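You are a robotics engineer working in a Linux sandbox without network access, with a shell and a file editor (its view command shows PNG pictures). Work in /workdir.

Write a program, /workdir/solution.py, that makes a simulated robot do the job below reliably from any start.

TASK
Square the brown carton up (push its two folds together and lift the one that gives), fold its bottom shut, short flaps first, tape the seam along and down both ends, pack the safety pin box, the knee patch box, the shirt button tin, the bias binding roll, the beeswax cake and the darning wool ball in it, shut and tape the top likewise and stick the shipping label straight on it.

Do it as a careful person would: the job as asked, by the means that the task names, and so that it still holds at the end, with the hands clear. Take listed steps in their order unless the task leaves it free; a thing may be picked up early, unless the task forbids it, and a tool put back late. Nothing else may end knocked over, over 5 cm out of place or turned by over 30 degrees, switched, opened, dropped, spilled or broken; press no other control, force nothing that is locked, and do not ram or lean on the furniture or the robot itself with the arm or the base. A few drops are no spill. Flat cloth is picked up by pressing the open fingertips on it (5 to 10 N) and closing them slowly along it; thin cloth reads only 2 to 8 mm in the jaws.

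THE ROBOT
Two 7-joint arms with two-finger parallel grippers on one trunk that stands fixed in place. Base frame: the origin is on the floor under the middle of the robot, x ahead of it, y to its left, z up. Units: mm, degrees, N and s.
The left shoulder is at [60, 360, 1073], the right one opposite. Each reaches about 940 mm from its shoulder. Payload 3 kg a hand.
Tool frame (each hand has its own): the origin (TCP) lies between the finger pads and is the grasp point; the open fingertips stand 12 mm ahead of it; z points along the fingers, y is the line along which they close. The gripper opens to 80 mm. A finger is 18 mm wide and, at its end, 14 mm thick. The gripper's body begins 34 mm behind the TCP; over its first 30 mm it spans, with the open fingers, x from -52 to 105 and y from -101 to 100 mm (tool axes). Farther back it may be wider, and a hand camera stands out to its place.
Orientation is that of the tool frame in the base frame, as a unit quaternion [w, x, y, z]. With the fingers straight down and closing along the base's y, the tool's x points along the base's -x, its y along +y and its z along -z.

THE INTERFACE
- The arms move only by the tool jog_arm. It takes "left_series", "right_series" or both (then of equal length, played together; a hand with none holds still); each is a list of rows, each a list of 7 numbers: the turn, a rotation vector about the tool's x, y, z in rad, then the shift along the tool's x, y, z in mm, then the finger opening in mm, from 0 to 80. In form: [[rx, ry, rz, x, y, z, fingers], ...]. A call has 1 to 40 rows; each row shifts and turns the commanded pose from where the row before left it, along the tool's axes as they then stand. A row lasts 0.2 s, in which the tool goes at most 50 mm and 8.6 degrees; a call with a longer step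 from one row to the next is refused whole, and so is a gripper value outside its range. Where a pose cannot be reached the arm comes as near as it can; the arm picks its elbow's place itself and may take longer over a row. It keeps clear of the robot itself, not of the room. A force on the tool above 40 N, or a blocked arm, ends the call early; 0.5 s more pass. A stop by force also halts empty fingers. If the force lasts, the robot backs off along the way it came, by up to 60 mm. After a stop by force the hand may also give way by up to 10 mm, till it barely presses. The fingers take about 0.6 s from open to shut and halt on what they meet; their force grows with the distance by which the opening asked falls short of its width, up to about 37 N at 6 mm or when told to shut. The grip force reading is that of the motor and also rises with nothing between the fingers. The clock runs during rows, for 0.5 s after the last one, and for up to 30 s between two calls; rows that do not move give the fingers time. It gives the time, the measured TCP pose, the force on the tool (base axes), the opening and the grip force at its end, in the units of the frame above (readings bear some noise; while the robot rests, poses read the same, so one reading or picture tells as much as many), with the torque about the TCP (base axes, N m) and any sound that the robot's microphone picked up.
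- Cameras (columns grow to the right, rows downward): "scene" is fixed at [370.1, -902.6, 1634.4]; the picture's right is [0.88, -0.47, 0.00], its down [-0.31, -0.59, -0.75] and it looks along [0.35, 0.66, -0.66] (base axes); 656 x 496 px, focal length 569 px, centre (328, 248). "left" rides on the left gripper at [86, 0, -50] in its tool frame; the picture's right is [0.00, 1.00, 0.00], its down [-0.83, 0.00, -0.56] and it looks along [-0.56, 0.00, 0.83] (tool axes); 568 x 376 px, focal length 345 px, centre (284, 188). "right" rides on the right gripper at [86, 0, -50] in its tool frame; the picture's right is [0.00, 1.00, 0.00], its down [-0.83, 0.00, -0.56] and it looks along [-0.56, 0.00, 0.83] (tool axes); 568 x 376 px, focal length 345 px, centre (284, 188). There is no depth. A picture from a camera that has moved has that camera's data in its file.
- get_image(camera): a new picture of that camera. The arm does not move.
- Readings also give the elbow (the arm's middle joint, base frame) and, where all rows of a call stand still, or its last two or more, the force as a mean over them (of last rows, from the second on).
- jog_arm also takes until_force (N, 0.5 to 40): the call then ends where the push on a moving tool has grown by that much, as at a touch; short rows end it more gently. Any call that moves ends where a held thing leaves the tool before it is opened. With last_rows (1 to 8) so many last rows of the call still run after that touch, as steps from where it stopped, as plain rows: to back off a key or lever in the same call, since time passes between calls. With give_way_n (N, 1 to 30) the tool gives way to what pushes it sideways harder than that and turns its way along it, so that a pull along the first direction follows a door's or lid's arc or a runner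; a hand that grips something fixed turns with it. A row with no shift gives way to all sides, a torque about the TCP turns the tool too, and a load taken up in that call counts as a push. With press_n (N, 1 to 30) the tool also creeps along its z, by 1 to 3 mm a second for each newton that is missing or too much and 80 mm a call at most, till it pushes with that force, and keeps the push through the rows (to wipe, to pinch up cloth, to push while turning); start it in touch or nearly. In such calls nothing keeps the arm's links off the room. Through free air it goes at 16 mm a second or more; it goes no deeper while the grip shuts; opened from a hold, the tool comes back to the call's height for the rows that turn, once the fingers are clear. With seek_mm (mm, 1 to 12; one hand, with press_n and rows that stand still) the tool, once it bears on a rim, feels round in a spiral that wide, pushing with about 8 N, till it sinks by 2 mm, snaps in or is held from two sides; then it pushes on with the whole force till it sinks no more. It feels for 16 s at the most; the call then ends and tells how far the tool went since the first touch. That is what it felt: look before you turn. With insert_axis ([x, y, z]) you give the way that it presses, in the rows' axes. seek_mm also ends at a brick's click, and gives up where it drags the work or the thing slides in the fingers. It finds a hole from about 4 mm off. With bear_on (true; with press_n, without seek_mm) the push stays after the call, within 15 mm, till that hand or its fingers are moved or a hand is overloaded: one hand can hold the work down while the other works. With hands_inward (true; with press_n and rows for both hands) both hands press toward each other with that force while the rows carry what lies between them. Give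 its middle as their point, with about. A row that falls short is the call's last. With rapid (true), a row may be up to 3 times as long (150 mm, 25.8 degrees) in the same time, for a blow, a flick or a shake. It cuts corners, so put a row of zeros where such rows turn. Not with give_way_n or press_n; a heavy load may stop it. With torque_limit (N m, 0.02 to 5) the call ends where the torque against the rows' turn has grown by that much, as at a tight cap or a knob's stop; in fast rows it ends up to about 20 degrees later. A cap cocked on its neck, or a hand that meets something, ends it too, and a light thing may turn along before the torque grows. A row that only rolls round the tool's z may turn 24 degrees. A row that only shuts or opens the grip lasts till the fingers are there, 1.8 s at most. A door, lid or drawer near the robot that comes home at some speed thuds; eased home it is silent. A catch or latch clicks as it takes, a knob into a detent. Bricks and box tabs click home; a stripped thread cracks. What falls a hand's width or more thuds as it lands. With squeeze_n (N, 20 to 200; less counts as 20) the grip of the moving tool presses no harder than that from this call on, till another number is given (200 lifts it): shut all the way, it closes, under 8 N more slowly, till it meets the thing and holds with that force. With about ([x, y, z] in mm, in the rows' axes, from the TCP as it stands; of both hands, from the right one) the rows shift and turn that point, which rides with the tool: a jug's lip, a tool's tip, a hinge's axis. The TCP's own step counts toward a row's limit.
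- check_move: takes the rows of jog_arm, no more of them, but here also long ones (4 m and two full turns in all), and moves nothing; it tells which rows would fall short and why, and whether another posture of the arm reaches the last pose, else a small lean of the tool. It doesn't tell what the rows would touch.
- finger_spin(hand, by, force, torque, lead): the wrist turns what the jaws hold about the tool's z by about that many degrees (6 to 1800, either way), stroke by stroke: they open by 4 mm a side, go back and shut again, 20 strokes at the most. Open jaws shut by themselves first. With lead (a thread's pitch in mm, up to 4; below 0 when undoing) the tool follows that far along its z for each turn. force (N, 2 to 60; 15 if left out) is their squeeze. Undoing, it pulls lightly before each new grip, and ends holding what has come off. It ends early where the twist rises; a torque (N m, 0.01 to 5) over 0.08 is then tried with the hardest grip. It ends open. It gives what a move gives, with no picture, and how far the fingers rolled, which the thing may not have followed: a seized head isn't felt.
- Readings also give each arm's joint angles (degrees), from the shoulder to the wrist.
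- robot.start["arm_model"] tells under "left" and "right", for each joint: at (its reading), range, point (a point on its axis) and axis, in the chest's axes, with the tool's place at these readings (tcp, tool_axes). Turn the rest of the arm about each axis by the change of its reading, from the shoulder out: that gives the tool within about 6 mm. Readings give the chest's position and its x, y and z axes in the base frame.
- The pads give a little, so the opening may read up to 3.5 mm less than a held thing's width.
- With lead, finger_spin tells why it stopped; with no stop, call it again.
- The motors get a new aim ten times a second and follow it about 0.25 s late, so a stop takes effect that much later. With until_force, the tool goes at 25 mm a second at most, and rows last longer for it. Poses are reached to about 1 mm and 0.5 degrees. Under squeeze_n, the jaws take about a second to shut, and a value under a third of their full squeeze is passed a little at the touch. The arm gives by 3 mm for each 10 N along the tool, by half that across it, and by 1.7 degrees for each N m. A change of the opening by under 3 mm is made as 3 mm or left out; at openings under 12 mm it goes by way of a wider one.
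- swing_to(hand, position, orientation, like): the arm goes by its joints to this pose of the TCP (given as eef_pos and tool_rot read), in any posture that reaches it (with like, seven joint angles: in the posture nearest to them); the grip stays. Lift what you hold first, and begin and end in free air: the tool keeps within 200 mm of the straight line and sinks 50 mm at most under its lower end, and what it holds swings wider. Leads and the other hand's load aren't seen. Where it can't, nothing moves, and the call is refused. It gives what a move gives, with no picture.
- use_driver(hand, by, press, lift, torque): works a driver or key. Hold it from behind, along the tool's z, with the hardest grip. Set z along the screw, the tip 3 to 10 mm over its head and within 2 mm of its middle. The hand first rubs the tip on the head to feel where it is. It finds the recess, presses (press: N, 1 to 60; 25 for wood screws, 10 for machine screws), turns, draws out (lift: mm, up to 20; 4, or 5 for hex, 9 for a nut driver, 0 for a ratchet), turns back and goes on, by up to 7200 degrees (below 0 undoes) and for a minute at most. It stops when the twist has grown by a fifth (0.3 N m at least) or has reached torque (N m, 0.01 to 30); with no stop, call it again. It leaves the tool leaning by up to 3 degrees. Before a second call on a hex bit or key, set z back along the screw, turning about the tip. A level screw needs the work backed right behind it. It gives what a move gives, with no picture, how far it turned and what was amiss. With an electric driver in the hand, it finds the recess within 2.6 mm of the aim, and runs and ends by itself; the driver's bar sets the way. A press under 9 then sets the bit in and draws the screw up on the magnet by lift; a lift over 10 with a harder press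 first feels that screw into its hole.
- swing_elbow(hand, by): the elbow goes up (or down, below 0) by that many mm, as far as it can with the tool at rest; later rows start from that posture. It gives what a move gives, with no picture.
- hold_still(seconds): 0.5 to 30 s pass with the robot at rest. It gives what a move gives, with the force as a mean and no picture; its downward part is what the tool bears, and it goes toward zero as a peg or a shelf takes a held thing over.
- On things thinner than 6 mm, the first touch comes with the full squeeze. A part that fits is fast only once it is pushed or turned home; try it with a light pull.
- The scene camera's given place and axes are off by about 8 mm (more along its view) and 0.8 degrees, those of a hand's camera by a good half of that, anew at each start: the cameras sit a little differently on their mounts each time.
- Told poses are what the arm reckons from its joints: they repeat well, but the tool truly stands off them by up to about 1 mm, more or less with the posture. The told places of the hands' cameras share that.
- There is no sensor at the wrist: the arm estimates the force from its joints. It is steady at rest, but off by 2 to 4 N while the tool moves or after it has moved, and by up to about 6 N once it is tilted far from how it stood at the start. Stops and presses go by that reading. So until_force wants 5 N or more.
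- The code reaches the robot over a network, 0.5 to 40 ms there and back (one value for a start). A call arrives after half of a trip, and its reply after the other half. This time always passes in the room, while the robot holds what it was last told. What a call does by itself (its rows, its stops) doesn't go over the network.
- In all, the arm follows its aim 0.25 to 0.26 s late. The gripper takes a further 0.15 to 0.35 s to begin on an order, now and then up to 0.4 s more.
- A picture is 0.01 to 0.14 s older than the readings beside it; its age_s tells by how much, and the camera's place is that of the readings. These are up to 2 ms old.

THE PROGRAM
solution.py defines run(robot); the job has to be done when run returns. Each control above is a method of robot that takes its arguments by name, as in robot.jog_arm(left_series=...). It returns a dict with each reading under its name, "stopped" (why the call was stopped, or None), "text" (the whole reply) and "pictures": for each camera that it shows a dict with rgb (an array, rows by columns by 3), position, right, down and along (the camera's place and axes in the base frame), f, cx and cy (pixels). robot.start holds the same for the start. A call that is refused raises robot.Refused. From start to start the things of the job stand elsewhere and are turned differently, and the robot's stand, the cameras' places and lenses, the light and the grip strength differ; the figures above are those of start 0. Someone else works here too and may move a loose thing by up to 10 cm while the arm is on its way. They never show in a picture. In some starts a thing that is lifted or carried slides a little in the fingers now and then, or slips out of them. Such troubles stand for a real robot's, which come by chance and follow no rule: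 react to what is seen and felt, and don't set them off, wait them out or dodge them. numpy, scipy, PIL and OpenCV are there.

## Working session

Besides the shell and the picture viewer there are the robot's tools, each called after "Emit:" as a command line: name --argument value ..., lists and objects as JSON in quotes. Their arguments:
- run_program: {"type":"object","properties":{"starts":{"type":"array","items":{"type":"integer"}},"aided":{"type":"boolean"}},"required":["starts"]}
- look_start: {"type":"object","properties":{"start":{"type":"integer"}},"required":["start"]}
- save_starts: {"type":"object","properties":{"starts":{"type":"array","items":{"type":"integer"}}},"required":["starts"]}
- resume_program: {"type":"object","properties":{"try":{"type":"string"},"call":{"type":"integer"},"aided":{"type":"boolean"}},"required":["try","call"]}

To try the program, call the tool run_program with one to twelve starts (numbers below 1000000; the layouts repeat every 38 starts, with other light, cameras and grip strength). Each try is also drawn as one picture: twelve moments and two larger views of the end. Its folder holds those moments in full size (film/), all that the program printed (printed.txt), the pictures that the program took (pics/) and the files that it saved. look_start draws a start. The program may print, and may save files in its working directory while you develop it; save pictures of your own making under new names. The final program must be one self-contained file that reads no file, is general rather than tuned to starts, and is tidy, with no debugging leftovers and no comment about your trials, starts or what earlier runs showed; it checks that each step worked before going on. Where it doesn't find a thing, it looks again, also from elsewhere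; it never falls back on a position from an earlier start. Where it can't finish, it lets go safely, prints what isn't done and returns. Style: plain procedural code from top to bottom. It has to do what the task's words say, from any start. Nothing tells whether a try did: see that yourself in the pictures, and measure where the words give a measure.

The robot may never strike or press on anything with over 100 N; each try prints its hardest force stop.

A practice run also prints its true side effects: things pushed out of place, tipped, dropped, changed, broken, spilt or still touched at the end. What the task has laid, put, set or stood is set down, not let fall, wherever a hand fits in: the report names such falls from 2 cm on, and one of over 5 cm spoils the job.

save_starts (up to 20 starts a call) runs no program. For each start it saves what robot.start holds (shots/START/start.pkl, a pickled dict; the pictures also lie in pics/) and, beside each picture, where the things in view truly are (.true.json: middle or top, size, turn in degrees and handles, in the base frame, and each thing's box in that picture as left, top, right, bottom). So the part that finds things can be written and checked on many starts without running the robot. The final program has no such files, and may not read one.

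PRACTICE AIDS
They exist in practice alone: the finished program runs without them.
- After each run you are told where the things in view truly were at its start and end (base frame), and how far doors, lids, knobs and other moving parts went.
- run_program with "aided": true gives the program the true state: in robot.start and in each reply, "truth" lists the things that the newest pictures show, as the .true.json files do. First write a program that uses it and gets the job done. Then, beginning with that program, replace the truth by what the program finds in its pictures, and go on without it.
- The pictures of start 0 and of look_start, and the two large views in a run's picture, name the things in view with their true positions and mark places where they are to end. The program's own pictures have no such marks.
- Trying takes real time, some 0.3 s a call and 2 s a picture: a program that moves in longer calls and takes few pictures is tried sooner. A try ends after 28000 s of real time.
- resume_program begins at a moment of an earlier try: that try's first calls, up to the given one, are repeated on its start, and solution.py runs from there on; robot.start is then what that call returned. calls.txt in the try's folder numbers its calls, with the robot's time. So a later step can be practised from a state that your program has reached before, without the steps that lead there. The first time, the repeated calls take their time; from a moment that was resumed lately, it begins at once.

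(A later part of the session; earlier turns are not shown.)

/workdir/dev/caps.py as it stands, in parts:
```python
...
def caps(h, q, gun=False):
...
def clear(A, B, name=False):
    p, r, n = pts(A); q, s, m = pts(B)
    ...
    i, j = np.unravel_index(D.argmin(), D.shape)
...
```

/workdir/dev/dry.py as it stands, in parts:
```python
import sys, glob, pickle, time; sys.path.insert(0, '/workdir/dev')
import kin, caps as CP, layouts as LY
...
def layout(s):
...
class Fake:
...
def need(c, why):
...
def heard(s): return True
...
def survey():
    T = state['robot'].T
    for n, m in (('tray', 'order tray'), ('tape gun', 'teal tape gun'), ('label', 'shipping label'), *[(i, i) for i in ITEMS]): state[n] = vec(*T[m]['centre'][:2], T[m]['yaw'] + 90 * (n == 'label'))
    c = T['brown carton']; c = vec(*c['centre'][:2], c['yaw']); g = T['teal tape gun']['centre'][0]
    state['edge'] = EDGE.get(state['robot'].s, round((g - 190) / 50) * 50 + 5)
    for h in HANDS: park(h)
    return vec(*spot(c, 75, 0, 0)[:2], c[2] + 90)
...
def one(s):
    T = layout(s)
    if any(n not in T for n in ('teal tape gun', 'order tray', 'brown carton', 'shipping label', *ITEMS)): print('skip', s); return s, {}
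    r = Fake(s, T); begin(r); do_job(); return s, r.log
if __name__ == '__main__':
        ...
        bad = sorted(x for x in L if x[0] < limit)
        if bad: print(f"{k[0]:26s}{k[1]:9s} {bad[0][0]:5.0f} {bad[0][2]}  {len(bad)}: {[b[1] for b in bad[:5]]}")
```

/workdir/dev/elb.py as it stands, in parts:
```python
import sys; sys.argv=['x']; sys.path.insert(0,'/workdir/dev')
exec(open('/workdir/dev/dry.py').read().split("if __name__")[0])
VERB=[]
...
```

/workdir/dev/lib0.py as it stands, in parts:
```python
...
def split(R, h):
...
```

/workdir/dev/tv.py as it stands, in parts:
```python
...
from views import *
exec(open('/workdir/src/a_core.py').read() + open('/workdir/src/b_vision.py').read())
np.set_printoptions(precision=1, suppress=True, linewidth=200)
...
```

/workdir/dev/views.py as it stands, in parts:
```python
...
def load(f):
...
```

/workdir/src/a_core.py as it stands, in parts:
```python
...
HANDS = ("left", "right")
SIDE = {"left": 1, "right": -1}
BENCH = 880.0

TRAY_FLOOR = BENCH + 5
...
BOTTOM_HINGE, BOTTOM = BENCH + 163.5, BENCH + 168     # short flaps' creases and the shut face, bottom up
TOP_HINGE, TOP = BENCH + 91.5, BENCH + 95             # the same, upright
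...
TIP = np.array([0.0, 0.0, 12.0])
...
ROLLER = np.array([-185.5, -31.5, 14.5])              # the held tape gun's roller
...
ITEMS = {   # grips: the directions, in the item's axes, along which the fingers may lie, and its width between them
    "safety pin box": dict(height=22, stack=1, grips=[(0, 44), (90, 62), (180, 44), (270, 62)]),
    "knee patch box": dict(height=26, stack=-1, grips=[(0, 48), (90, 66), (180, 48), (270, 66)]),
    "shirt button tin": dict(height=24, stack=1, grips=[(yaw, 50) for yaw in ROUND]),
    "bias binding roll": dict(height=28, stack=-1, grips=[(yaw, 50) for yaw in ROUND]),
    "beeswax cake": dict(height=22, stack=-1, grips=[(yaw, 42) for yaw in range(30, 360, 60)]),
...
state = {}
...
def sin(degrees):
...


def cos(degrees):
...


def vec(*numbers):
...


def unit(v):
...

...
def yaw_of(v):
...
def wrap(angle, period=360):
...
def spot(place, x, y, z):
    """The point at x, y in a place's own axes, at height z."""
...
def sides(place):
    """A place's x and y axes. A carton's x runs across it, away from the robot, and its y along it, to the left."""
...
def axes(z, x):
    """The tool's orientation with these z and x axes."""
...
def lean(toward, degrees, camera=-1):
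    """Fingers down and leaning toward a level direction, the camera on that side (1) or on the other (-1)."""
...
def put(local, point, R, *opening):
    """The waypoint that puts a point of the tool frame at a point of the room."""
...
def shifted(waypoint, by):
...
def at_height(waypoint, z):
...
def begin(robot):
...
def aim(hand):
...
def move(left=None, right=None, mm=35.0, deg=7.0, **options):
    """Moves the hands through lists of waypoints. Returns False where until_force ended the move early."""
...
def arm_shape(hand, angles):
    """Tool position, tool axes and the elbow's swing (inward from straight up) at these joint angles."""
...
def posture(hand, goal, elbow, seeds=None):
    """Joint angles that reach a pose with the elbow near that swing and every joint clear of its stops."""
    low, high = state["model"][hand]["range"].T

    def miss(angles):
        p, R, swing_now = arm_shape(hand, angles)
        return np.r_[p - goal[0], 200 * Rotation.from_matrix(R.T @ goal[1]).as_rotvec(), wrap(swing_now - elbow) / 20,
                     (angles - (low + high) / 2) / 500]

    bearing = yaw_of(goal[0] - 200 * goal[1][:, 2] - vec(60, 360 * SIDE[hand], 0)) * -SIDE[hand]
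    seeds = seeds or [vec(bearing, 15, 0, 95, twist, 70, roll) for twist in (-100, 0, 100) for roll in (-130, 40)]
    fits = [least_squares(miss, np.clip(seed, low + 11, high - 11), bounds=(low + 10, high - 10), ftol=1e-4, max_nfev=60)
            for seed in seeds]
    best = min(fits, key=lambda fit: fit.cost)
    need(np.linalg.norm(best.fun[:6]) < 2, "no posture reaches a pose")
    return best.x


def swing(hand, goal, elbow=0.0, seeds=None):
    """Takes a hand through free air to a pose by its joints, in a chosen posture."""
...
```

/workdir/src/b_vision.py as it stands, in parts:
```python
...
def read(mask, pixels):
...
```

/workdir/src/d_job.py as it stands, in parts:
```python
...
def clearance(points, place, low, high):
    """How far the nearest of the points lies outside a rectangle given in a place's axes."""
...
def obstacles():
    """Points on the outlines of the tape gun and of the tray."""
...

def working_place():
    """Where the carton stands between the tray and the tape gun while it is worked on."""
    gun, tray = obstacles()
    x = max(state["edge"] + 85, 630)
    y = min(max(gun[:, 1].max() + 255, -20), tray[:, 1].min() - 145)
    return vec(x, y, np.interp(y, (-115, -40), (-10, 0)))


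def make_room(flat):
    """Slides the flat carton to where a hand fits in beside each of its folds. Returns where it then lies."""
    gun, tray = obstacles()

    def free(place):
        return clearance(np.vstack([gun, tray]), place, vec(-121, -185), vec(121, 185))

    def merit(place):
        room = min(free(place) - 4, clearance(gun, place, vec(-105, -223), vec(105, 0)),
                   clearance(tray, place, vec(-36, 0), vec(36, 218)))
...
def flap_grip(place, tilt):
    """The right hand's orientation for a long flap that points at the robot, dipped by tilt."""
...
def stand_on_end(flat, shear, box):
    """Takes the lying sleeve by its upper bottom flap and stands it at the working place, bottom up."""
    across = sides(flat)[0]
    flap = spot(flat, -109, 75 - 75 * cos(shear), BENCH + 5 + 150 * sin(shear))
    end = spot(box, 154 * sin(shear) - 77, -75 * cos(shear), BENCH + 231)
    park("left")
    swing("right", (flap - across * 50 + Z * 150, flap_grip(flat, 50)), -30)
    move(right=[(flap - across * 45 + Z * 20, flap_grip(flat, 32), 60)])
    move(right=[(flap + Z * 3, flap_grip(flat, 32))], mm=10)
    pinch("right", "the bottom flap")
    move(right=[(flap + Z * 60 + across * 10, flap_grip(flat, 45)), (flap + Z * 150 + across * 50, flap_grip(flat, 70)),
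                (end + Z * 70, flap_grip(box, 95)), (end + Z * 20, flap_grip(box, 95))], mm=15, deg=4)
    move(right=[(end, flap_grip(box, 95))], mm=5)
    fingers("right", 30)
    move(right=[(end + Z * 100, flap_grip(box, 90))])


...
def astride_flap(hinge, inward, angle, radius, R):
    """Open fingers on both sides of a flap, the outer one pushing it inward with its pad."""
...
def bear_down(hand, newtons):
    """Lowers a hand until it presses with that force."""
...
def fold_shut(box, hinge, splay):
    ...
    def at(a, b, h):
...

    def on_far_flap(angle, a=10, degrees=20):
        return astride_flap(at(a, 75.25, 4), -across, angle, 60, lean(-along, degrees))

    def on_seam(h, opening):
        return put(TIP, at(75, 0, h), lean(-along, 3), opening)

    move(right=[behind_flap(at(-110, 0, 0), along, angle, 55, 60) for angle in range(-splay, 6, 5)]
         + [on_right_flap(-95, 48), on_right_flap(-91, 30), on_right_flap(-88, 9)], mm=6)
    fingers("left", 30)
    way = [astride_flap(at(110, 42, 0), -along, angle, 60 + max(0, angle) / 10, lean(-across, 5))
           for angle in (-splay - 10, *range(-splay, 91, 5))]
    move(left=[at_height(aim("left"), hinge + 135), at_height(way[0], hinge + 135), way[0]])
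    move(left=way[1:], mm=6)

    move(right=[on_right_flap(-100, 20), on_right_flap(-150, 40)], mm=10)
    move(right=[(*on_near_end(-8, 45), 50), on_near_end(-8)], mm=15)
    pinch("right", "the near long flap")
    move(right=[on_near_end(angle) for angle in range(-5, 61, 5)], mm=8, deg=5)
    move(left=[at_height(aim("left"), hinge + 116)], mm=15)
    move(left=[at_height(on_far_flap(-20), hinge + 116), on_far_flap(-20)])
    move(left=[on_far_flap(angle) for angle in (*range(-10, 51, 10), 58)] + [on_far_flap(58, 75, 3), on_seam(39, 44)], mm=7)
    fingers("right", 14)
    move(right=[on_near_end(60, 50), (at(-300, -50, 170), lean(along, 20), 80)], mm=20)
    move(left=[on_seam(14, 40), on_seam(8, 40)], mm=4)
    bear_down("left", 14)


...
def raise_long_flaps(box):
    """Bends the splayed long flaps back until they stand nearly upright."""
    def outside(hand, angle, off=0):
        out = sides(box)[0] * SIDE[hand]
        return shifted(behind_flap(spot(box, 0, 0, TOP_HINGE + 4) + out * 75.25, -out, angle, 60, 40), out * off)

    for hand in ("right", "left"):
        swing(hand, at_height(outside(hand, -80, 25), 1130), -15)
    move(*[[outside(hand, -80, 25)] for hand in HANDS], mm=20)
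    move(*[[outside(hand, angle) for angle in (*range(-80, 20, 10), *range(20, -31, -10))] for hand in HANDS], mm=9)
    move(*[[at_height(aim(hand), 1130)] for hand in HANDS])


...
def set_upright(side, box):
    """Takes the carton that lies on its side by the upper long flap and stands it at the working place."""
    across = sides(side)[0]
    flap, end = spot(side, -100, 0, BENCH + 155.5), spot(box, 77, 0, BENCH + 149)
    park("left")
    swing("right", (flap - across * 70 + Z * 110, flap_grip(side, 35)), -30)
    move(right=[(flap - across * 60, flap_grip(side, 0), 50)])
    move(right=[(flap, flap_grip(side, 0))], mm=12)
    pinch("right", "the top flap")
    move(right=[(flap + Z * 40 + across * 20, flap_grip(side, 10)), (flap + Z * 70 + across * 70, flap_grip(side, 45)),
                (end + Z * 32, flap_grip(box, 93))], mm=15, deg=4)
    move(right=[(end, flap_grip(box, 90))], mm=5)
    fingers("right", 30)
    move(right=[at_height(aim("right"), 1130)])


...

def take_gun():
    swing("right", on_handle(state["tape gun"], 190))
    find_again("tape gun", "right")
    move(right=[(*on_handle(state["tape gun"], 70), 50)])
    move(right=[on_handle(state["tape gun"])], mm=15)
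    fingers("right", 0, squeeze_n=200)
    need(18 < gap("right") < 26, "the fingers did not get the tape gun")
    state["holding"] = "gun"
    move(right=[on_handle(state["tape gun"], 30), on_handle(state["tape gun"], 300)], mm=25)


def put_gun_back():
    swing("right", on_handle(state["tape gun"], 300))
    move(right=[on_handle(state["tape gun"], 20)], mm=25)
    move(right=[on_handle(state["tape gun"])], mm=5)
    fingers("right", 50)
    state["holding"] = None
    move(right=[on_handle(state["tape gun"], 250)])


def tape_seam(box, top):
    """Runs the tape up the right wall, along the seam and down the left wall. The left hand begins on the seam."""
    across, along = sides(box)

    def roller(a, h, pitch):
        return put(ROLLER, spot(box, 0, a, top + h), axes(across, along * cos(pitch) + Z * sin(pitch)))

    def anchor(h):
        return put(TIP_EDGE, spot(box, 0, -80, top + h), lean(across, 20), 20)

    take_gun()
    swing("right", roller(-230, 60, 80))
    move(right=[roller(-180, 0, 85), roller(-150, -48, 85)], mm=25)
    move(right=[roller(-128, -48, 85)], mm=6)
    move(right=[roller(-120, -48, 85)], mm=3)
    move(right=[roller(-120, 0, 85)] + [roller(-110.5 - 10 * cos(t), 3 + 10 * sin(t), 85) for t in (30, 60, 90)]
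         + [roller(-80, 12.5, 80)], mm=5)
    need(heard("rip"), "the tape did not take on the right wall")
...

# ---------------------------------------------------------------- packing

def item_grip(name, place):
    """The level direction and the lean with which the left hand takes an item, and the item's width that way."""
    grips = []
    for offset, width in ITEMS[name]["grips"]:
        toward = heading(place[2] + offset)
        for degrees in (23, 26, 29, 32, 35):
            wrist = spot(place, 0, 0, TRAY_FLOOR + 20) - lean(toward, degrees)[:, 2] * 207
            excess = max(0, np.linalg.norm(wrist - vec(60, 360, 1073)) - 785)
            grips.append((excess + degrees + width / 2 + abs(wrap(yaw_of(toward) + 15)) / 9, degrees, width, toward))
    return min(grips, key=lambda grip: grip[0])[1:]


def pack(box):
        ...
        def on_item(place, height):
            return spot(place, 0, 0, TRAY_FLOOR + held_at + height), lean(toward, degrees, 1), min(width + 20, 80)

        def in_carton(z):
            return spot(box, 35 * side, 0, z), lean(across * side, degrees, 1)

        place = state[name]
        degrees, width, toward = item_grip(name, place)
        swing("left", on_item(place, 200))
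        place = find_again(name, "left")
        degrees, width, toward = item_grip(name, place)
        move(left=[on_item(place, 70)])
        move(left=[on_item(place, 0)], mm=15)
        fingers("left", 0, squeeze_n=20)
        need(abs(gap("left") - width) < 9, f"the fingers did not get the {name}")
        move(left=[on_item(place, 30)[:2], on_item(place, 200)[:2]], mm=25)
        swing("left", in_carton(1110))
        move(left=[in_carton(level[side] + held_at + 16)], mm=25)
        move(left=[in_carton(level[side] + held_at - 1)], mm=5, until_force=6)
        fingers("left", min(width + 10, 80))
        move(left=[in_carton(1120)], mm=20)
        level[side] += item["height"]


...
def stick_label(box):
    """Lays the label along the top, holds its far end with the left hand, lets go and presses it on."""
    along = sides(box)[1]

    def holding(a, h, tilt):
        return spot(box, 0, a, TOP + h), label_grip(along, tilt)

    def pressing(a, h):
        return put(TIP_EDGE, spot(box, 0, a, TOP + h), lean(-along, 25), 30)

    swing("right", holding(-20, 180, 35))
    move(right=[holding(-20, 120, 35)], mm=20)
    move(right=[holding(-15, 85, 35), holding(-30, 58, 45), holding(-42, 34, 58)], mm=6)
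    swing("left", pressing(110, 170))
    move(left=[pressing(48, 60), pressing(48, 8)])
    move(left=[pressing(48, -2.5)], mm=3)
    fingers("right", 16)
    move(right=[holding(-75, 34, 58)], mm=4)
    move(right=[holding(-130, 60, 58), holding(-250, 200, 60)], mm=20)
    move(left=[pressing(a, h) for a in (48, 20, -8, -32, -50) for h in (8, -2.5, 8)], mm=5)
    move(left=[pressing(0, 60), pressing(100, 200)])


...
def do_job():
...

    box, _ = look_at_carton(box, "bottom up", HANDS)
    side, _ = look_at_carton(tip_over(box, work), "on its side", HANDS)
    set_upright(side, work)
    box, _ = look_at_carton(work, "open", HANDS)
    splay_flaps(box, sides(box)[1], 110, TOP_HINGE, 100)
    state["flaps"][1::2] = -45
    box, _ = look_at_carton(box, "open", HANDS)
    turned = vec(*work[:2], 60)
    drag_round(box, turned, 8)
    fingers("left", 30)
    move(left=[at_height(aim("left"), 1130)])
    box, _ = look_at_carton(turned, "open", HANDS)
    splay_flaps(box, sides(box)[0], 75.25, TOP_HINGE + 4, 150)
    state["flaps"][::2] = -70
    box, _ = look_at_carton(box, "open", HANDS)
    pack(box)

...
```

```bash
cd /workdir && cat dev/cross2.py dev/lanes.py dev/layouts.py | cut -c1-260
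```

```text
from caps import *
import cross
def fam(h, p, R, gun=False, step=3):
    qs = [q for q in ik_any(h, p, R, n=6) if q[5] > 0]
    if not qs: return []
    F = cross.sweep(h, p, R, qs[0])[::step]
    return [(q, caps(h, q, gun)) for q in F if slack(h, q) > 8]
top = 1049
for C in ((640, 20), (600, 20), (670, -115), (600, -115)):
  for th in (0, -10):
    e = rot(Z, th) @ Y; l = rot(Z, th) @ X; c = vec(*C, top)
    G = lambda a, h, beta: at(c + e*a + Z*h, tool(l, e*cosd(beta) + Z*sind(beta)), vec(-185.5, -31.5, 14.5))
    for beta, h in ((15, 0), (48, -45)):
        RS = fam('right', *G(126, h, beta), True)
        if not RS: print(C, th, beta, 'right no ik'); continue
        s = f'{C} th {th} beta {beta}: '
        for a, t in ((-40, 0), (-80, 0), (-80, 20), (-80, 35)):
            R = rot(e, -t) @ tool(-Z, e); LS = fam('left', *at(c + e*a, R, (0, 0, 12)), step=4)
            if not LS: s += ' none'; continue
            D = np.array([[clear(x[1], y[1]) for y in LS] for x in RS]); i, j = np.unravel_index(D.argmax(), D.shape)
            up = int(np.argmax([y[1]['upper2'][1][2] for y in LS]))
            s += f' [{a},{t}] {D.max():.0f}/{D[:,up].max():.0f}'
            if (a, t) == (-80, 20): s += f" R{RS[i][1]['upper2'][1].round(0)} L{LS[j][1]['upper2'][1].round(0)} {clear(RS[i][1], LS[j][1], True)[1:]}"
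        print(s)
from layouts import *
def R2(d): a=math.radians(d); return np.array([[math.cos(a),-math.sin(a)],[math.sin(a),math.cos(a)]])
def layout(s):
    T=things(s); k=T['brown carton']; u=R2(k['yaw'])[:,0]
    nom=np.array(k['centre'][:2])+75*u
    its=np.array([T[i]['centre'][:2] for i in ITEMS]); tray=rect(its.mean(0),(300,200),T[ITEMS[0]]['yaw']-4)
    g=T['teal tape gun']; G=lambda x,y: np.array(g['centre'][:2])+R2(g['yaw'])@[x,y]
    return dict(nom=nom,yaw=k['yaw'],tray=tray,roll=G(35.5,8.5),handle=G(-94,-18),gun=G(0,0),gyaw=g['yaw'],label=np.array(T['shipping label']['centre'][:2]),lyaw=T['shipping label']['yaw'],c=np.array(k['centre'][:2]))
if __name__=='__main__':
  for s in range(38):
    try: L=layout(s)
    except KeyError as e: print(s,'missing',e); continue
    i=L['tray'][:,1].argmin()
    print(s,'nom',L['nom'].round(),L['yaw'],'roll',L['roll'].round(),'tray corner',L['tray'][i].round(),'trayx',L['tray'][:,0].min().round(),'lane',round(L['roll'][1]+54),round(L['tray'][i,1]),'label',L['label'],L['lyaw'])
import json, glob, numpy as np, math
def things(s):
    T = {}
    for f in sorted(glob.glob(f'/workdir/shots/{s}/pics/*.true.json')):
        for t in json.load(open(f))['things']: T.setdefault(t['name'], t)
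    return T
def rect(c, size, yaw):
    u = np.array([math.cos(math.radians(yaw)), math.sin(math.radians(yaw))]); w = np.array([-u[1], u[0]])
    return np.array([np.array(c[:2]) + u*a*size[0]/2 + w*b*size[1]/2 for a, b in ((-1,-1),(1,-1),(1,1),(-1,1))])
ITEMS = ["safety pin box", "knee patch box", "shirt button tin", "bias binding roll", "beeswax cake", "darning wool ball"]
if __name__ == '__main__':
    import cv2
    W = np.full((5*250, 8*200, 3), 255, np.uint8)
    for s in range(38):
        T = things(s); ox, oy = s % 8 * 200, s // 8 * 250
        px = lambda P: np.array([[ox + 100 - (p[1]+50)/7, oy + 200 - (p[0]-300)/7*1.0] for p in P]).astype(np.int32)
        c = T.get('brown carton')
        if c:
            u = np.array([math.cos(math.radians(c['yaw'])), math.sin(math.radians(c['yaw']))])
            cv2.polylines(W, [px(rect(np.array(c['centre'][:2]) + 75*u, (370, 242), c['yaw']))], True, (30, 80, 160), 1)
        for n, col in (('teal tape gun', (128,128,0)), ('order tray', (0,120,255)), ('shipping label', (0,0,0))) + tuple((i, (0,0,255)) for i in ITEMS):
            if n in T: cv2.polylines(W, [px(rect(T[n]['centre'], T[n]['size'], T[n]['yaw']))], True, col, 1)
        for y in (360, -360): cv2.circle(W, tuple(px([(60, y)])[0]), 3, (0,0,0), -1)
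        cv2.circle(W, tuple(px([(660, 0)])[0]), 2, (255,0,0), -1)
        cv2.putText(W, str(s), (ox+5, oy+100), 0, 0.5, (0,0,0))
        g = T.get('teal tape gun'); lb = T.get('shipping label')
        its = np.array([T[i]['centre'] for i in ITEMS if i in T])
        print(s, c and (c['centre'][:2], c['yaw']), 'gun', g and (g['centre'][:2], g['yaw']), 'label', lb and (lb['centre'][:2], lb['yaw']), 'items', len(its), its[:, :2].min(0), its[:, :2].max(0))
    cv2.imwrite('/tmp/m.png', W[60:])
```

```bash
cd /workdir/dev && export OMP_NUM_THREADS=1 && cat > cross3.py <<'EOF'
import sys; sys.argv=['x']; sys.path.insert(0,'/workdir/dev')
exec(open('/workdir/dev/dry.py').read().split("if __name__")[0])
VERB=[]
r=Fake(8,layout(8)); begin(r)
def fam(h, goal, elbows, gun=False):
    out=[]; 
    try: q0=posture(h,goal,0)
    except: return out
    for es in (sorted(e for e in elbows if e>=0), sorted((e for e in elbows if e<0),reverse=True)):
        q=q0
        for e in es:
            q=posture(h,goal,e,[q]); p,R,ee=arm_shape(h,q)
            if np.linalg.norm(p-goal[0])<2 and abs(ee-e)<10: out.append((e,q,CP.caps(h,q,gun)))
    return out
def study(a):
    C,th=a; top=BOTTOM; box=vec(*C,th); across,along=sides(box); s=f'{C} th {th}: '
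    roller=lambda a,h,pitch: put(ROLLER, spot(box,0,a,top+h), axes(across, along*cos(pitch)+Z*sin(pitch)))
    RS=[fam('right',roller(*w),(0,20,40,60,80),True) for w in ((124,0,20),(120,-52,20),(120,-52,54))]
    es=set.intersection(*[set(x[0] for x in F) for F in RS])
    if not es: return s+'right no ik'
    s+=str(RS[1][0][1])
    res=[]
    for a in (-80,-30,30):
        for name,R in (('x20',lean(across,20)),('y25',lean(-along,25)),('xy30',lean(unit(across-along),30)),('x35',lean(across,35))):
            LS=fam('left',put(TIP,spot(box,0,a,top),R),(-40,-20,0,20))
            for e in es:
                for el,q,c in LS:
                    cl=min(CP.clear(c,[x for x in F if x[0]==e][0][2],True) for F in RS); res.append((cl[0],a,name,el,e,cl[1]+'/'+cl[2]))
    res.sort(reverse=True)
    zero=[x for x in res if x[4]==0]
    return s+f"\n     best {res[0]} {res[3]}\n     e0   {zero[:2]}"
if __name__=='__main__':
    from multiprocessing import Pool
    for l in Pool(2).map(study,[(C,th) for C in ((630,-15),(670,-90),(620,-110)) for th in (0,20,40,60)]): print(l)
EOF
time python3 cross3.py
```

```text
(630, -15) th 0: [  58.   44.   -0.   75. -107.   62. -128.]
     best (-4, -30, 'x20', 20, 80, 'fore1/fore2') (-12, -30, 'x35', 20, 80, 'wrist/wrist')
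     e0   [(-39, -30, 'y25', 0, 0, 'fore1/wrist'), (-45, -30, 'xy30', 0, 0, 'fore2/fore2')]
(630, -15) th 20: [  59.   24.    0.  103. -127.   52. -110.]
     best (0, -30, 'x20', 0, 80, 'fore1/wrist') (-5, -30, 'x35', 20, 80, 'elbow/fore1')
     e0   [(-14, -80, 'y25', -20, 0, 'fore2/wrist'), (-23, -30, 'x20', -40, 0, 'fore2/wrist')]
(630, -15) th 40: right no ik
(630, -15) th 60: right no ik
(670, -90) th 0: [  51.   36.   -0.   86. -113.   58. -121.]
     best (-32, -30, 'x20', 0, 80, 'fore1/fore2') (-42, -30, 'y25', 20, 80, 'fore1/fore2')
     e0   [(-46, 30, 'x35', 0, 0, 'fore2/fore2'), (-54, 30, 'x35', 20, 0, 'fore2/fore1')]
(670, -90) th 20: [  52.   18.    0.  112. -135.   50. -103.]
     best (-28, -80, 'y25', -20, 0, 'fore1/wrist') (-28, -80, 'xy30', -40, 0, 'fore1/cam')
     e0   [(-28, -80, 'y25', -20, 0, 'fore1/wrist'), (-28, -80, 'xy30', -40, 0, 'fore1/cam')]
(670, -90) th 40: right no ik
(670, -90) th 60: right no ik
(620, -110) th 0: [  54.   28.    0.   99. -113.   62. -117.]
     best (-35, -80, 'y25', -40, 80, 'fore2/wrist') (-42, -30, 'y25', 0, 80, 'wrist/body')
     e0   [(-41, 30, 'x35', 20, 0, 'wrist/wrist'), (-47, 30, 'x35', 0, 0, 'fore2/wrist')]
(620, -110) th 20: [  54.   12.    1.  122. -134.   54. -102.]
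     best (-20, -80, 'y25', -20, 40, 'fore1/cam') (-22, -30, 'x20', -40, 40, 'fore1/cam')
     e0   [(-20, -80, 'y25', -20, 0, 'fore1/cam'), (-22, -30, 'x20', -40, 0, 'fore1/cam')]
(620, -110) th 40: right no ik
(620, -110) th 60: right no ik
real	0m27.228s
user	0m43.018s
sys	0m0.870s
```

```bash
cd /workdir/dev && export OMP_NUM_THREADS=1 && python3 - <<'EOF'
s=open('cross3.py').read()
s=s.replace("((124,0,20),(120,-52,20),(120,-52,54))","((118,10,-2),(120,-52,20))").replace("C,th=a; top=BOTTOM","C,th,top=a").replace("(0,20,40,60,80)","(0,30,55,80)").replace("f'{C} th {th}: '","f'{C} th {th} {top}: '")
s=s.replace("for a in (-80,-30,30):","for a in (-80,-30,20,60):").replace("(('x20',","(('x0',lean(across,0)),('x20',").replace(",('x35',lean(across,35))","")
s=s.replace("[(C,th) for C in ((630,-15),(670,-90),(620,-110)) for th in (0,20,40,60)]","[(C,th,top) for C in ((630,-15),(670,-90),(620,-110)) for th in (0,15) for top in (BOTTOM,TOP)]")
open('cross3.py','w').write(s)
EOF
time python3 cross3.py
```

```text
(630, -15) th 0 1048.0: [  58.   44.   -0.   75. -107.   62. -128.]
     best (68, -80, 'x20', 0, 80, 'fore1/fore2') (50, -30, 'x20', 20, 80, 'body/handle')
     e0   [(19, 20, 'x0', -20, 0, 'body/handle'), (16, 20, 'x0', 0, 0, 'fore1/fore2')]
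(630, -15) th 0 975.0: [  58.   50.   -0.   74. -109.   64. -122.]
     best (91, -80, 'x20', 0, 80, 'body/handle') (69, -80, 'xy30', 0, 80, 'fore1/fore2')
     e0   [(38, -30, 'x0', -20, 0, 'fore1/fore2'), (35, -30, 'x0', -40, 0, 'elbow/wrist')]
(630, -15) th 15 1048.0: [  59.   29.    0.   97. -121.   55. -114.]
     best (41, -30, 'xy30', 20, 80, 'body/handle') (35, -30, 'x20', -20, 30, 'fore1/wrist')
     e0   [(33, -80, 'y25', -40, 0, 'fore2/wrist'), (22, -80, 'y25', -20, 0, 'fore1/wrist')]
(630, -15) th 15 975.0: [  60.   35.    0.   97. -124.   58. -108.]
     best (65, -80, 'xy30', 0, 80, 'fore1/wrist') (51, -80, 'xy30', 0, 55, 'elbow/fore2')
     e0   [(50, -30, 'x20', -40, 0, 'body/handle'), (49, -30, 'x0', -20, 0, 'body/handle')]
(670, -90) th 0 1048.0: [  51.   36.   -0.   86. -113.   58. -121.]
     best (31, -30, 'xy30', 20, 80, 'fore1/fore2') (21, -80, 'xy30', 20, 80, 'elbow/fore1')
     e0   [(-14, 60, 'x0', 0, 0, 'body/roll'), (-14, 60, 'x0', -20, 0, 'body/roll')]
(670, -90) th 0 975.0: [  52.   42.   -0.   86. -116.   61. -115.]
     best (50, -30, 'x20', 0, 80, 'body/handle') (39, -30, 'xy30', 0, 80, 'fore1/fore2')
     e0   [(9, 20, 'x0', -40, 0, 'fore1/fore2'), (8, 20, 'x0', -20, 0, 'fore1/fore2')]
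(670, -90) th 15 1048.0: [  52.   23.    0.  106. -129.   51. -107.]
     best (20, 20, 'x20', 0, 80, 'body/handle') (18, -30, 'xy30', 0, 80, 'fore1/wrist')
     e0   [(14, 20, 'x0', -40, 0, 'fore0/wrist'), (10, 20, 'x0', -20, 0, 'fore1/wrist')]
(670, -90) th 15 975.0: [  53.   29.    0.  106. -133.   56. -101.]
     best (43, -30, 'x20', 0, 80, 'elbow/fore1') (36, -30, 'xy30', 0, 55, 'elbow/fore2')
     e0   [(20, 20, 'x20', -40, 0, 'body/handle'), (20, -30, 'x20', -40, 0, 'fore0/wrist')]
(620, -110) th 0 1048.0: [  54.   28.    0.   99. -113.   62. -117.]
     best (36, -30, 'x20', 0, 80, 'fore1/fore2') (26, -30, 'x20', 20, 80, 'elbow/fore2')
     e0   [(2, 20, 'x0', -20, 0, 'fore1/fore2'), (1, 20, 'x0', -40, 0, 'fore1/wrist')]
(620, -110) th 0 975.0: [  55.   35.   -0.   99. -116.   65. -111.]
     best (50, -30, 'x20', 0, 80, 'body/handle') (47, -30, 'x20', 20, 80, 'elbow/fore2')
     e0   [(19, 20, 'x0', -20, 0, 'body/handle'), (19, 20, 'x0', -40, 0, 'body/handle')]
(620, -110) th 15 1048.0: [  55.   16.    1.  116. -128.   56. -106.]
     best (27, -30, 'xy30', 0, 80, 'fore1/wrist') (20, 20, 'x20', 20, 80, 'body/handle')
     e0   [(19, 20, 'x0', 0, 0, 'body/handle'), (19, 20, 'x0', -20, 0, 'body/handle')]
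(620, -110) th 15 975.0: [  56.   23.    0.  117. -131.   61.  -99.]
     best (54, -80, 'xy30', 0, 80, 'fore1/wrist') (49, -80, 'xy30', -20, 80, 'fore2/wrist')
     e0   [(45, -30, 'x20', -40, 0, 'fore0/wrist'), (45, -80, 'y25', -40, 0, 'fore1/body')]
real	0m43.745s
user	1m24.412s
sys	0m1.306s
```

```bash
cd /workdir && export OMP_NUM_THREADS=1 && python3 - <<'EOF'
p='src/d_job.py'; s=open(p).read()
def rep(a,b,n=1):
    global s
    assert s.count(a)>=1, a
    s=s.replace(a,b)
a=s.index('def working_place'); b=s.index('def make_room')
s=s[:a]+'''def working_place():
    """Where the carton stands between the tray and the tape gun while it is worked on."""
    gun, tray = obstacles()
    best_y = max(gun[:, 1].max() + 255, -10)
    places = [vec(x, y, np.interp(y, (-110, 50), (-4, 10))) for x in max(state["edge"] + 82, 600) + np.arange(0, 50, 10)
              for y in best_y - np.arange(0, 200, 5)]
    return max((place for place in places if clearance(tray, place, vec(-80, -115), vec(80, 115)) > 16),
               key=lambda place: place[1] - place[0])


def packing_place(work):
    """Where the carton stands, turned across the left arm, while it is packed."""
    places = [vec(max(state["edge"] + 65, 600), y, 55) for y in work[1] - np.arange(0, 200, 5)]
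    return next(place for place in places if clearance(obstacles()[1], place, vec(-105, -115), vec(105, 115)) > 16)


'''+s[b:]
rep("flap_grip(flat, 50)), -30)","flap_grip(flat, 50)))")
rep("flap_grip(side, 35)), -30)","flap_grip(side, 35)))")
rep("def on_far_flap(angle, a=10, degrees=20):\n        return astride_flap(at(a, 75.25, 4), -across, angle, 60, lean(-along, degrees))",
    "def on_far_flap(angle, a=50):\n        return astride_flap(at(a, 75.25, 4), -across, angle, 60, lean(-along, 24))")
rep("lean(-along, 3), opening)","lean(-along, 15), opening)")
rep("astride_flap(at(110, 42, 0), -along, angle, 60 + max(0, angle) / 10, lean(-across, 5))","astride_flap(at(110, 28, 0), -along, angle, 60 + max(0, angle) / 10, lean(across, 20))")
rep("hinge + 135","hinge + 115"); rep("hinge + 116","hinge + 108")
rep("on_far_flap(58, 75, 3)","on_far_flap(58, 75)")
a=s.index('    take_gun()\n    swing("right", roller'); b=s.index('# ---------------------------------------------------------------- packing')
s=s[:a]+'''    take_gun()
    swing("right", roller(-200, 60, 80), 40, [vec(110, 38, -85, 130, -140, 30, 0)])
    move(right=[roller(-165, 0, 85), roller(-150, -48, 85)], mm=25)
    move(right=[roller(-128, -48, 85)], mm=6)
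    move(right=[roller(-120, -48, 85)], mm=3)
    move(right=[roller(-120, 0, 85)] + [roller(-110.5 - 10 * cos(t), 3 + 10 * sin(t), 85) for t in (30, 60, 90)]
         + [roller(-80, 12.5, 80)], mm=5)
    need(heard("rip"), "the tape did not take on the right wall")

    crossing = [(vec(560, 500, top + 230), lean(X, 25)), (spot(box, -30, 250, top + 230), lean(X, 25)), anchor(200)]
    move(left=[shifted(aim("left"), Z * 40)], mm=10)
    move(left=[(crossing[0][0], aim("left")[1])])
    swing("left", crossing[0])
    move(right=[roller(-60, 12, 70), roller(0, 11, 55), roller(100, 10, 35)], mm=10)
    need(heard("rip"), "the tape did not run along the seam")

    move(right=[roller(108, 10, 0)], deg=4)
    move(left=crossing[1:] + [anchor(20)])
    move(left=[anchor(1)], mm=5)
    bear_down("left", 14)
    move(right=[roller(112.5 + 13 * sin(t), 12 * cos(t) - 1, 0) for t in (0, 30, 60, 90)] + [roller(120, -4, 2)], mm=3)
    move(right=[roller(120, -52, 20)], mm=4)
    need(heard("rip"), "the tape did not take on the left wall")
    move(right=[roller(123, -52, 20)], mm=3)
    move(left=[anchor(20)], mm=8)
    move(left=crossing[::-1])
    for pitch in range(36, 73, 6):
        move(right=[roller(123, -52, pitch)], deg=2)
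        if heard("snap"):
            break
    need(heard("snap"), "the tape was not cut")
    move(right=[roller(140, -52, 40), roller(145, 0, 35)], mm=8)
    move(right=[roller(140, 60, 35), roller(0, 70, 50), roller(-170, 70, 70)])
    put_gun_back()


'''+s[b:]
rep("spot(box, 0, -80, top + h), lean(across, 20), 20)","spot(box, 0, -25, top + h), lean(across, 20), 20)")
rep('''            grips.append((excess + degrees + width / 2 + abs(wrap(yaw_of(toward) + 15)) / 9, degrees, width, toward))''',
'''            twist = wrap(yaw_of(toward) - yaw_of(wrist - SHOULDER["left"]))
            grips.append((excess + degrees + width / 2 + abs(twist + 20) / 9 + 2 * max(0, twist - 8), degrees, width, toward))''')
rep('np.linalg.norm(wrist - vec(60, 360, 1073)) - 785','np.linalg.norm(wrist - SHOULDER["left"]) - 780')
rep('''            return spot(place, 0, 0, TRAY_FLOOR + held_at + height), lean(toward, degrees, 1), min(width + 20, 80)''',
'''            point = spot(place, 0, 0, TRAY_FLOOR + held_at + height) - toward * max(0, height - 50) * 0.6
            return point, lean(toward, degrees, 1), min(width + 20, 80)''')
rep('on_item(place, 200)','on_item(place, 160)'); rep('on_item(place, 70)','on_item(place, 50)'); rep("on_item(place, 30)[:2]","on_item(place, 50)[:2]")
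rep('in_carton(1110)','in_carton(1075)'); rep('in_carton(1120)','in_carton(1075)')
rep("holding(-250, 200, 60)]","shifted(holding(-250, 170, 58), -sides(box)[0] * 80)]")
rep("    turned = vec(*work[:2], 60)\n","    turned = packing_place(work)\n")
rep("at_height(outside(hand, -80, 25), 1130), -15)","at_height(outside(hand, -80, 25), 1100))")
open(p,'w').write(s)
p='src/a_core.py'; s=open(p).read()
rep('BENCH = 880.0\n','SHOULDER = {hand: np.array([60.0, 360 * SIDE[hand], 1073]) for hand in HANDS}\n\nBENCH = 880.0')
rep('vec(60, 360 * SIDE[hand], 0)','SHOULDER[hand]')
open(p,'w').write(s)

p='dev/dry.py'; s=open(p).read()
rep("    return T\nclass","""    if 'order tray' not in T:
        P = np.array([T[i]['centre'][:2] for i in ITEMS]); u = np.linalg.svd(P - P.mean(0))[2][0]
        T['order tray'] = dict(centre=[*P.mean(0), 887], yaw=yaw_of(u), size=[300, 200, 14])
    lb = T.get('shipping label') or dict(centre=[655, -575, 955], yaw=-90); T['shipping label'] = lb
    if 'teal tape gun' not in T: T['teal tape gun'] = dict(centre=[lb['centre'][0] + 65, lb['centre'][1] + 150, 909], yaw=0)
    if 'brown carton' not in T: g = T['teal tape gun']['centre']; T['brown carton'] = dict(centre=[g[0] - 40, g[1] + 355, 885], yaw=-90)
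    if 'label feeder' not in T: T['label feeder'] = dict(centre=[*spot((*lb['centre'][:2], lb['yaw'] + 90), 26, 0, 0)[:2], 917.5], yaw=lb['yaw'], size=[120, 118, 75])
    return T
class""")
rep("    r = Fake(s, T); begin(r); do_job(); return s, r.log","    r = Fake(s, T); begin(r); do_job(); w = working_place(); print(s, state['edge'], w, packing_place(w), end=';  '); return s, r.log")
rep("round((g - 190) / 50) * 50 + 5","min(585, round((T['shipping label']['centre'][0] - 99 - 35) / 50) * 50 + 35)")
rep("        if bad: print","        if bad and not ('feeder' in bad[0][2] and bad[0][0] > 2): print")
open(p,'w').write(s)
EOF
time python3 dev/dry.py "[0,1,3,5,9,11,34,33]" 5 | cut -c1-350
```

```text
0 536 [618. -50.   1.] [601. -70.  55.];  3 584 [666. -10.   5.] [649. -10.  55.];  9 380 [600. -10.   5.] [600. -10.  55.];  33 385 [600. -10.   5.] [600. -10.  55.];  stand_on_end:127@488      REACH r    -483 [-58. -37.  82. 169. -23. -32. -35.]  2: [0, 1]
stand_on_end:127@488      slack r       2 j6 [-58. -37.  82. 169. -23. -32. -35.]  2: [0, 1]
stand_on_end:128@488      REACH r   -2113 [ -15.   13.   57.  173.   59.  -32. -135.]  2: [1, 0]
stand_on_end:128@488      slack r       2 j6 [-59. -15.  96. 167.  29. -32. -84.]  2: [0, 1]
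pinch:116@488             REACH r    -507 [-69. -45.  86. 160. -38. -32. -19.]  2: [0, 1]
pinch:116@488             slack r       2 j6 [-69. -45.  86. 160. -38. -32. -19.]  2: [0, 1]
stand_on_end:130@488      REACH r   -1222 [ -28.   15.   67.  110.  145.  -32. -208.]  2: [1, 0]
stand_on_end:130@488      slack r       2 j6 [-78. -23. 104. 156.   0. -32. -63.]  2: [0, 1]
stand_on_end:132@488      REACH r   -1098 [ -18.   18.   57.  110.  145.  -32. -208.]  1: [1]
stand_on_end:132@488      slack r       2 j6 [ -18.   18.   57.  110.  145.  -32. -208.]  1: [1]
stand_on_end:133@488      REACH r   -1065 [ -16.   19.   54.  110.  144.  -32. -208.]  1: [1]
stand_on_end:133@488      slack r       2 j6 [ -16.   19.   54.  110.  144.  -32. -208.]  1: [1]
stand_on_end:134@488      REACH r   -1185 [ -32.   12.   71.  109.  145.  -32. -208.]  1: [1]
stand_on_end:134@488      slack r       2 j6 [ -20.   16.   59.  110.  145.  -32. -208.]  1: [1]
fold_shut:229@493         arms          4 body/fing  8: [0, 1, 3, 5, 9]
tape_seam:352@495         slack r       3 j1 [ 163.   24. -152.  141. -155.   30.  -15.]  2: [34, 5]
tape_seam:353@495         slack r       3 j1 [ 163.   24. -151.  141. -154.   30.  -16.]  2: [34, 5]
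tape_seam:354@495         slack r       3 j1 [ 162.   23. -149.  140. -150.   30.  -19.]  2: [34, 5]
tape_seam:355@495         slack r       3 j1 [ 162.   23. -148.  139. -149.   30.  -20.]  2: [34, 5]
tape_seam:363@495         REACH r   -3243 [ 163.   17. -115.  102.  -98.   65.  -73.]  2: [11, 34]
tape_seam:363@495         slack r       2 j1 [ 163.  -16. -109.  111. -125.   56.  -92.]  2: [11, 34]
tape_seam:366@495         REACH r   -1385 [ 163.  -21. -102.  108. -120.   86. -108.]  1: [34]
tape_seam:366@495         slack r       2 j1 [ 163.  -21. -102.  108. -120.   86. -108.]  1: [34]
tape_seam:367@495         arms        -41 wrist/fore2  6: [34, 0, 1, 9, 33]
tape_seam:368@495         arms        -59 wrist/fore2  6: [34, 0, 1, 9, 33]
tape_seam:370@495         REACH r    -834 [ 163.  -73.  -93.  115. -163.   89. -170.]  1: [34]
tape_seam:370@495         arms        -68 wrist/fore2  6: [34, 0, 1, 9, 33]
tape_seam:370@495         slack r       2 j1 [ 163.  -70.  -97.  115. -163.   89. -166.]  1: [34]
tape_seam:371@495         REACH r    -754 [ 163.  -73.  -93.  115. -163.   90. -165.]  1: [34]
tape_seam:371@495         arms        -66 wrist/fore2  6: [34, 0, 1, 9, 33]
tape_seam:371@495         slack r       2 j1 [ 163.  -73.  -93.  115. -163.   90. -165.]  1: [34]
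tape_seam:373@495         REACH r    -644 [ 163.  -73.  -93.  115. -163.   91. -150.]  1: [34]
tape_seam:373@495         arms        -66 wrist/fore2  6: [34, 0, 1, 9, 33]
tape_seam:373@495         slack r       2 j1 [ 163.  -73.  -93.  115. -163.   91. -150.]  1: [34]
tape_seam:374@495         arms        -62 wrist/fore2  6: [34, 0, 1, 9, 33]
tape_seam:375@495         arms        -23 fore2/fore2  6: [0, 1, 34, 9, 33]
tape_seam:377@495         REACH r    -610 [ 163.  -73.  -92.  115. -163.   92. -149.]  1: [34]
tape_seam:377@495         slack r       2 j1 [ 163.  -73.  -92.  115. -163.   92. -149.]  1: [34]
tape_seam:381@495         REACH r    -750 [ 163.  -46.  -99.  112. -141.   87. -115.]  1: [34]
tape_seam:381@495         slack r       2 j1 [ 163.  -72.  -90.  114. -163.   94. -134.]  1: [34]
tape_seam:382@495         slack r       2 j1 [ 163.   29. -152.  128. -141.   14.  -45.]  1: [5]
set_upright:309@499       REACH r     -27 [ 26.  73.  22.   7. -21. 101. -66.]  1: [3]
set_upright:309@499       slack r       2 j4 [ 26.  73.  22.   7. -21. 101. -66.]  1: [3]
set_upright:310@499       REACH r     -27 [ 26.  73.  25.   7. -24. 101. -66.]  1: [3]
set_upright:310@499       slack r       2 j4 [ 26.  73.  25.   7. -24. 101. -66.]  1: [3]
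set_upright:311@499       REACH r    -130 [ 24.  48.  10.  38.  -7.  94. -65.]  1: [3]
set_upright:311@499       slack r       4 j4 [ 25.  70.  36.   8. -35. 103. -65.]  1: [3]
SW pack:418@512           obs l        -7 CARTON/tip  3: [9, 1, 3]
pack:421@512              slack l       2 j7 [  82.   -6.  -87.  131.    6.   28. -208.]  5: [3, 5, 11, 33, 9]
pack:422@512              slack l       2 j7 [  29.   -9.  -25.  158.   14.    8. -208.]  3: [9, 11, 33]
pack:423@512              slack l       2 j7 [  86.   -6.  -81.  158.   13.    0. -208.]  3: [9, 33, 11]
pack:425@512              slack l       2 j7 [ -86.    6.   89.  126.    6.   33. -208.]  6: [3, 9, 11, 34, 5]
SW pack:426@512           obs l       -24 CARTON/tip  2: [5, 1]
fold_shut:229@523         arms          4 body/fing  4: [0, 1, 11, 34]
tape_seam:351@525         REACH r       3 [ 161.   28. -152.  139. -161.   23.  -15.]  1: [5]
tape_seam:352@525         slack r       3 j1 [ 163.   22. -148.  145. -157.   36.  -12.]  1: [5]
tape_seam:353@525         slack r       2 j1 [ 163.   18. -143.  146. -151.   42.  -16.]  1: [5]
tape_seam:354@525         slack r       2 j1 [ 163.   17. -143.  146. -151.   42.  -16.]  1: [5]
tape_seam:355@525         slack r       2 j1 [ 163.   18. -142.  146. -150.   42.  -17.]  1: [5]
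tape_seam:363@525         REACH r   -4949 [ 163.  -98.  -37.  119. -163.  134. -196.]  2: [11, 5]
tape_seam:363@525         slack r       2 j1 [ 163.   -9. -115.  124. -123.   63.  -84.]  2: [5, 11]
tape_seam:366@525         REACH r   -5504 [ 163.  -98.  -34.  120. -163.  140. -198.]  2: [11, 5]
tape_seam:366@525         slack r       2 j1 [ 163.  -98.  -52.  119. -163.  125. -208.]  2: [5, 11]
tape_seam:367@525         arms        -63 wrist/fore2  7: [5, 11, 34, 1, 0]
tape_seam:368@525         arms        -61 wrist/wrist  7: [11, 5, 34, 1, 0]
tape_seam:370@525         REACH r   -3860 [ 163.  -98.  -60.  108. -163.  133. -208.]  2: [5, 11]
tape_seam:370@525         arms        -87 link6/link7  7: [11, 5, 34, 1, 0]
tape_seam:370@525         slack r       2 j1 [ 163.  -77.  -94.  118. -163.   90. -170.]  2: [5, 11]
tape_seam:371@525         REACH r   -4315 [ 163.  -98.  -60.  109. -163.  118. -208.]  2: [11, 5]
tape_seam:371@525         arms        -62 wrist/wrist  7: [11, 5, 34, 1, 0]
tape_seam:371@525         slack r       2 j1 [ 163.  -98.  -62.  108. -163.  132. -208.]  2: [5, 11]
tape_seam:373@525         REACH r   -2321 [ 163.  -98.  -73.  115. -163.  121. -192.]  2: [5, 11]
tape_seam:373@525         arms        -64 wrist/wrist  7: [5, 11, 34, 1, 0]
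tape_seam:373@525         slack r       2 j1 [ 163.  -98.  -73.  115. -163.  121. -192.]  2: [5, 11]
tape_seam:374@525         arms        -71 wrist/wrist  7: [5, 11, 34, 1, 0]
tape_seam:375@525         arms        -82 wrist/wrist  7: [5, 11, 34, 1, 0]
tape_seam:377@525         REACH r   -4917 [ 163.  -98.  -46.  111. -163.  129. -208.]  2: [11, 5]
tape_seam:377@525         slack r       2 j1 [ 163.  -98.  -64.  110. -163.  130. -208.]  2: [5, 11]
tape_seam:381@525         REACH r   -6558 [ 163.  -98.  -23.  124. -163.  147. -199.]  2: [11, 5]
tape_seam:381@525         slack r       2 j1 [ 163.  -72.  -94.  119. -163.   92. -130.]  2: [5, 11]
tape_seam:382@525         REACH r   -2861 [ 163.  -34.  -92.  104. -138.   87. -111.]  2: [11, 5]
tape_seam:382@525         slack r       2 j1 [ 163.  -49.  -84.  108. -141.  104. -106.]  2: [5, 11]
stick_label:469@530       REACH r     -99 [  31.   78. -101.   34.  161.  145.   15.]  1: [3]
stick_label:470@530       REACH r     -62 [  24.   79. -103.   22.  163.  139.   16.]  1: [3]
stick_label:470@530       slack r       2 j5 [  24.   79. -103.   22.  163.  139.   16.]  1: [3]
stick_label:475@530       slack r       2 j5 [  27.   90. -125.   27.  163.  142.   13.]  1: [3]
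stick_label:477@530       slack r       2 j6 [  28.   93. -136.   65.  143.  178.  -17.]  1: [3]
posture:-338@530          REACH posture   -99   1: [3]
posture:-338@495          REACH posture   -99   3: [5, 11, 34]
posture:-338@525          REACH posture   -99   2: [5, 11]
real	1m2.240s
user	2m1.189s
sys	0m0.485s
```

```bash
cd /workdir && export OMP_NUM_THREADS=1 && cat > dev/track.py <<'EOF'
import pickle, glob, sys, numpy as np
sys.path.insert(0,'/workdir/dev')
import kin
exec(open('/workdir/src/a_core.py').read())
np.set_printoptions(precision=0, suppress=True, linewidth=200)
class R: start=pickle.load(open('/workdir/shots/0/start.pkl','rb'))
begin(R)
st=pickle.load(open('/workdir/runs/064_start8/states.pkl','rb'))
x=pickle.loads(st[60]); print(type(x), x[0], type(x[1]), str(x[1])[:300])
EOF
python3 dev/track.py; head -5 runs/064_start8/calls.txt | cut -c1-300
```

```text
1 3.8 s jog_arm
2 3.8 s get_image
3 3.8 s get_image
4 3.8 s get_image
5 4.8 s jog_armTraceback (most recent call last):
  File "/workdir/dev/track.py", line 9, in <module>
    x=pickle.loads(st[60]); print(type(x), x[0], type(x[1]), str(x[1])[:300])
                   ~~^^^^
KeyError: 60
```

```bash
cd /workdir && python3 - <<'EOF'
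import pickle,glob
for f in sorted(glob.glob('runs/0[3-6]*/states.pkl'))[-8:]:
    st=pickle.load(open(f,'rb')); print(f,len(st),min(st),max(st))
x=pickle.loads(st[max(st)]); print([type(v) for v in x], str(x[0])[:200], str(x[1])[:200])
EOF
grep -n "states" dev/lib*.py | cut -c1-220
```

```text
runs/057_start8/states.pkl 208 1 263
runs/058_start8/states.pkl 216 1 277
runs/059_start8/states.pkl 205 1 264
runs/060_start8/states.pkl 212 1 278
runs/061_start8/states.pkl 216 1 280
runs/062_start8/states.pkl 236 1 302
runs/063_start8/states.pkl 243 1 318
runs/064_start8/states.pkl 253 1 343
[<class 'dict'>, <class 'dict'>, <class 'dict'>, <class 'dict'>] {'left': (array([ 639.43142076,   79.21886387, 1022.07212909]), array([[-1.58172519e-02,  9.99847695e-01,  7.37570567e-03],
       [ 9.06169752e-01,  1.74524064e-02, -4.22553895e-01],
       [-4.22618 {'left': 40, 'right': 16}
dev/lib0.py:32:        st = pickle.load(open(f"/workdir/runs/{RESUME[0]}/states.pkl", "rb"))
dev/lib0.py:33:        S["states"] = {k: v for k, v in st.items() if k <= RESUME[1]}
dev/lib0.py:34:        S["n"] = RESUME[1]; S["cmd"], S["grip"], S["r"], S["mem"] = pickle.loads(st[max(S["states"])])
dev/lib0.py:37:    S.setdefault("states", {})[S["n"]] = pickle.dumps((S["cmd"], S["grip"], r, S.setdefault("mem", {})))
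dev/lib0.py:38:    pickle.dump(S["states"], open("states.pkl", "wb"))
```

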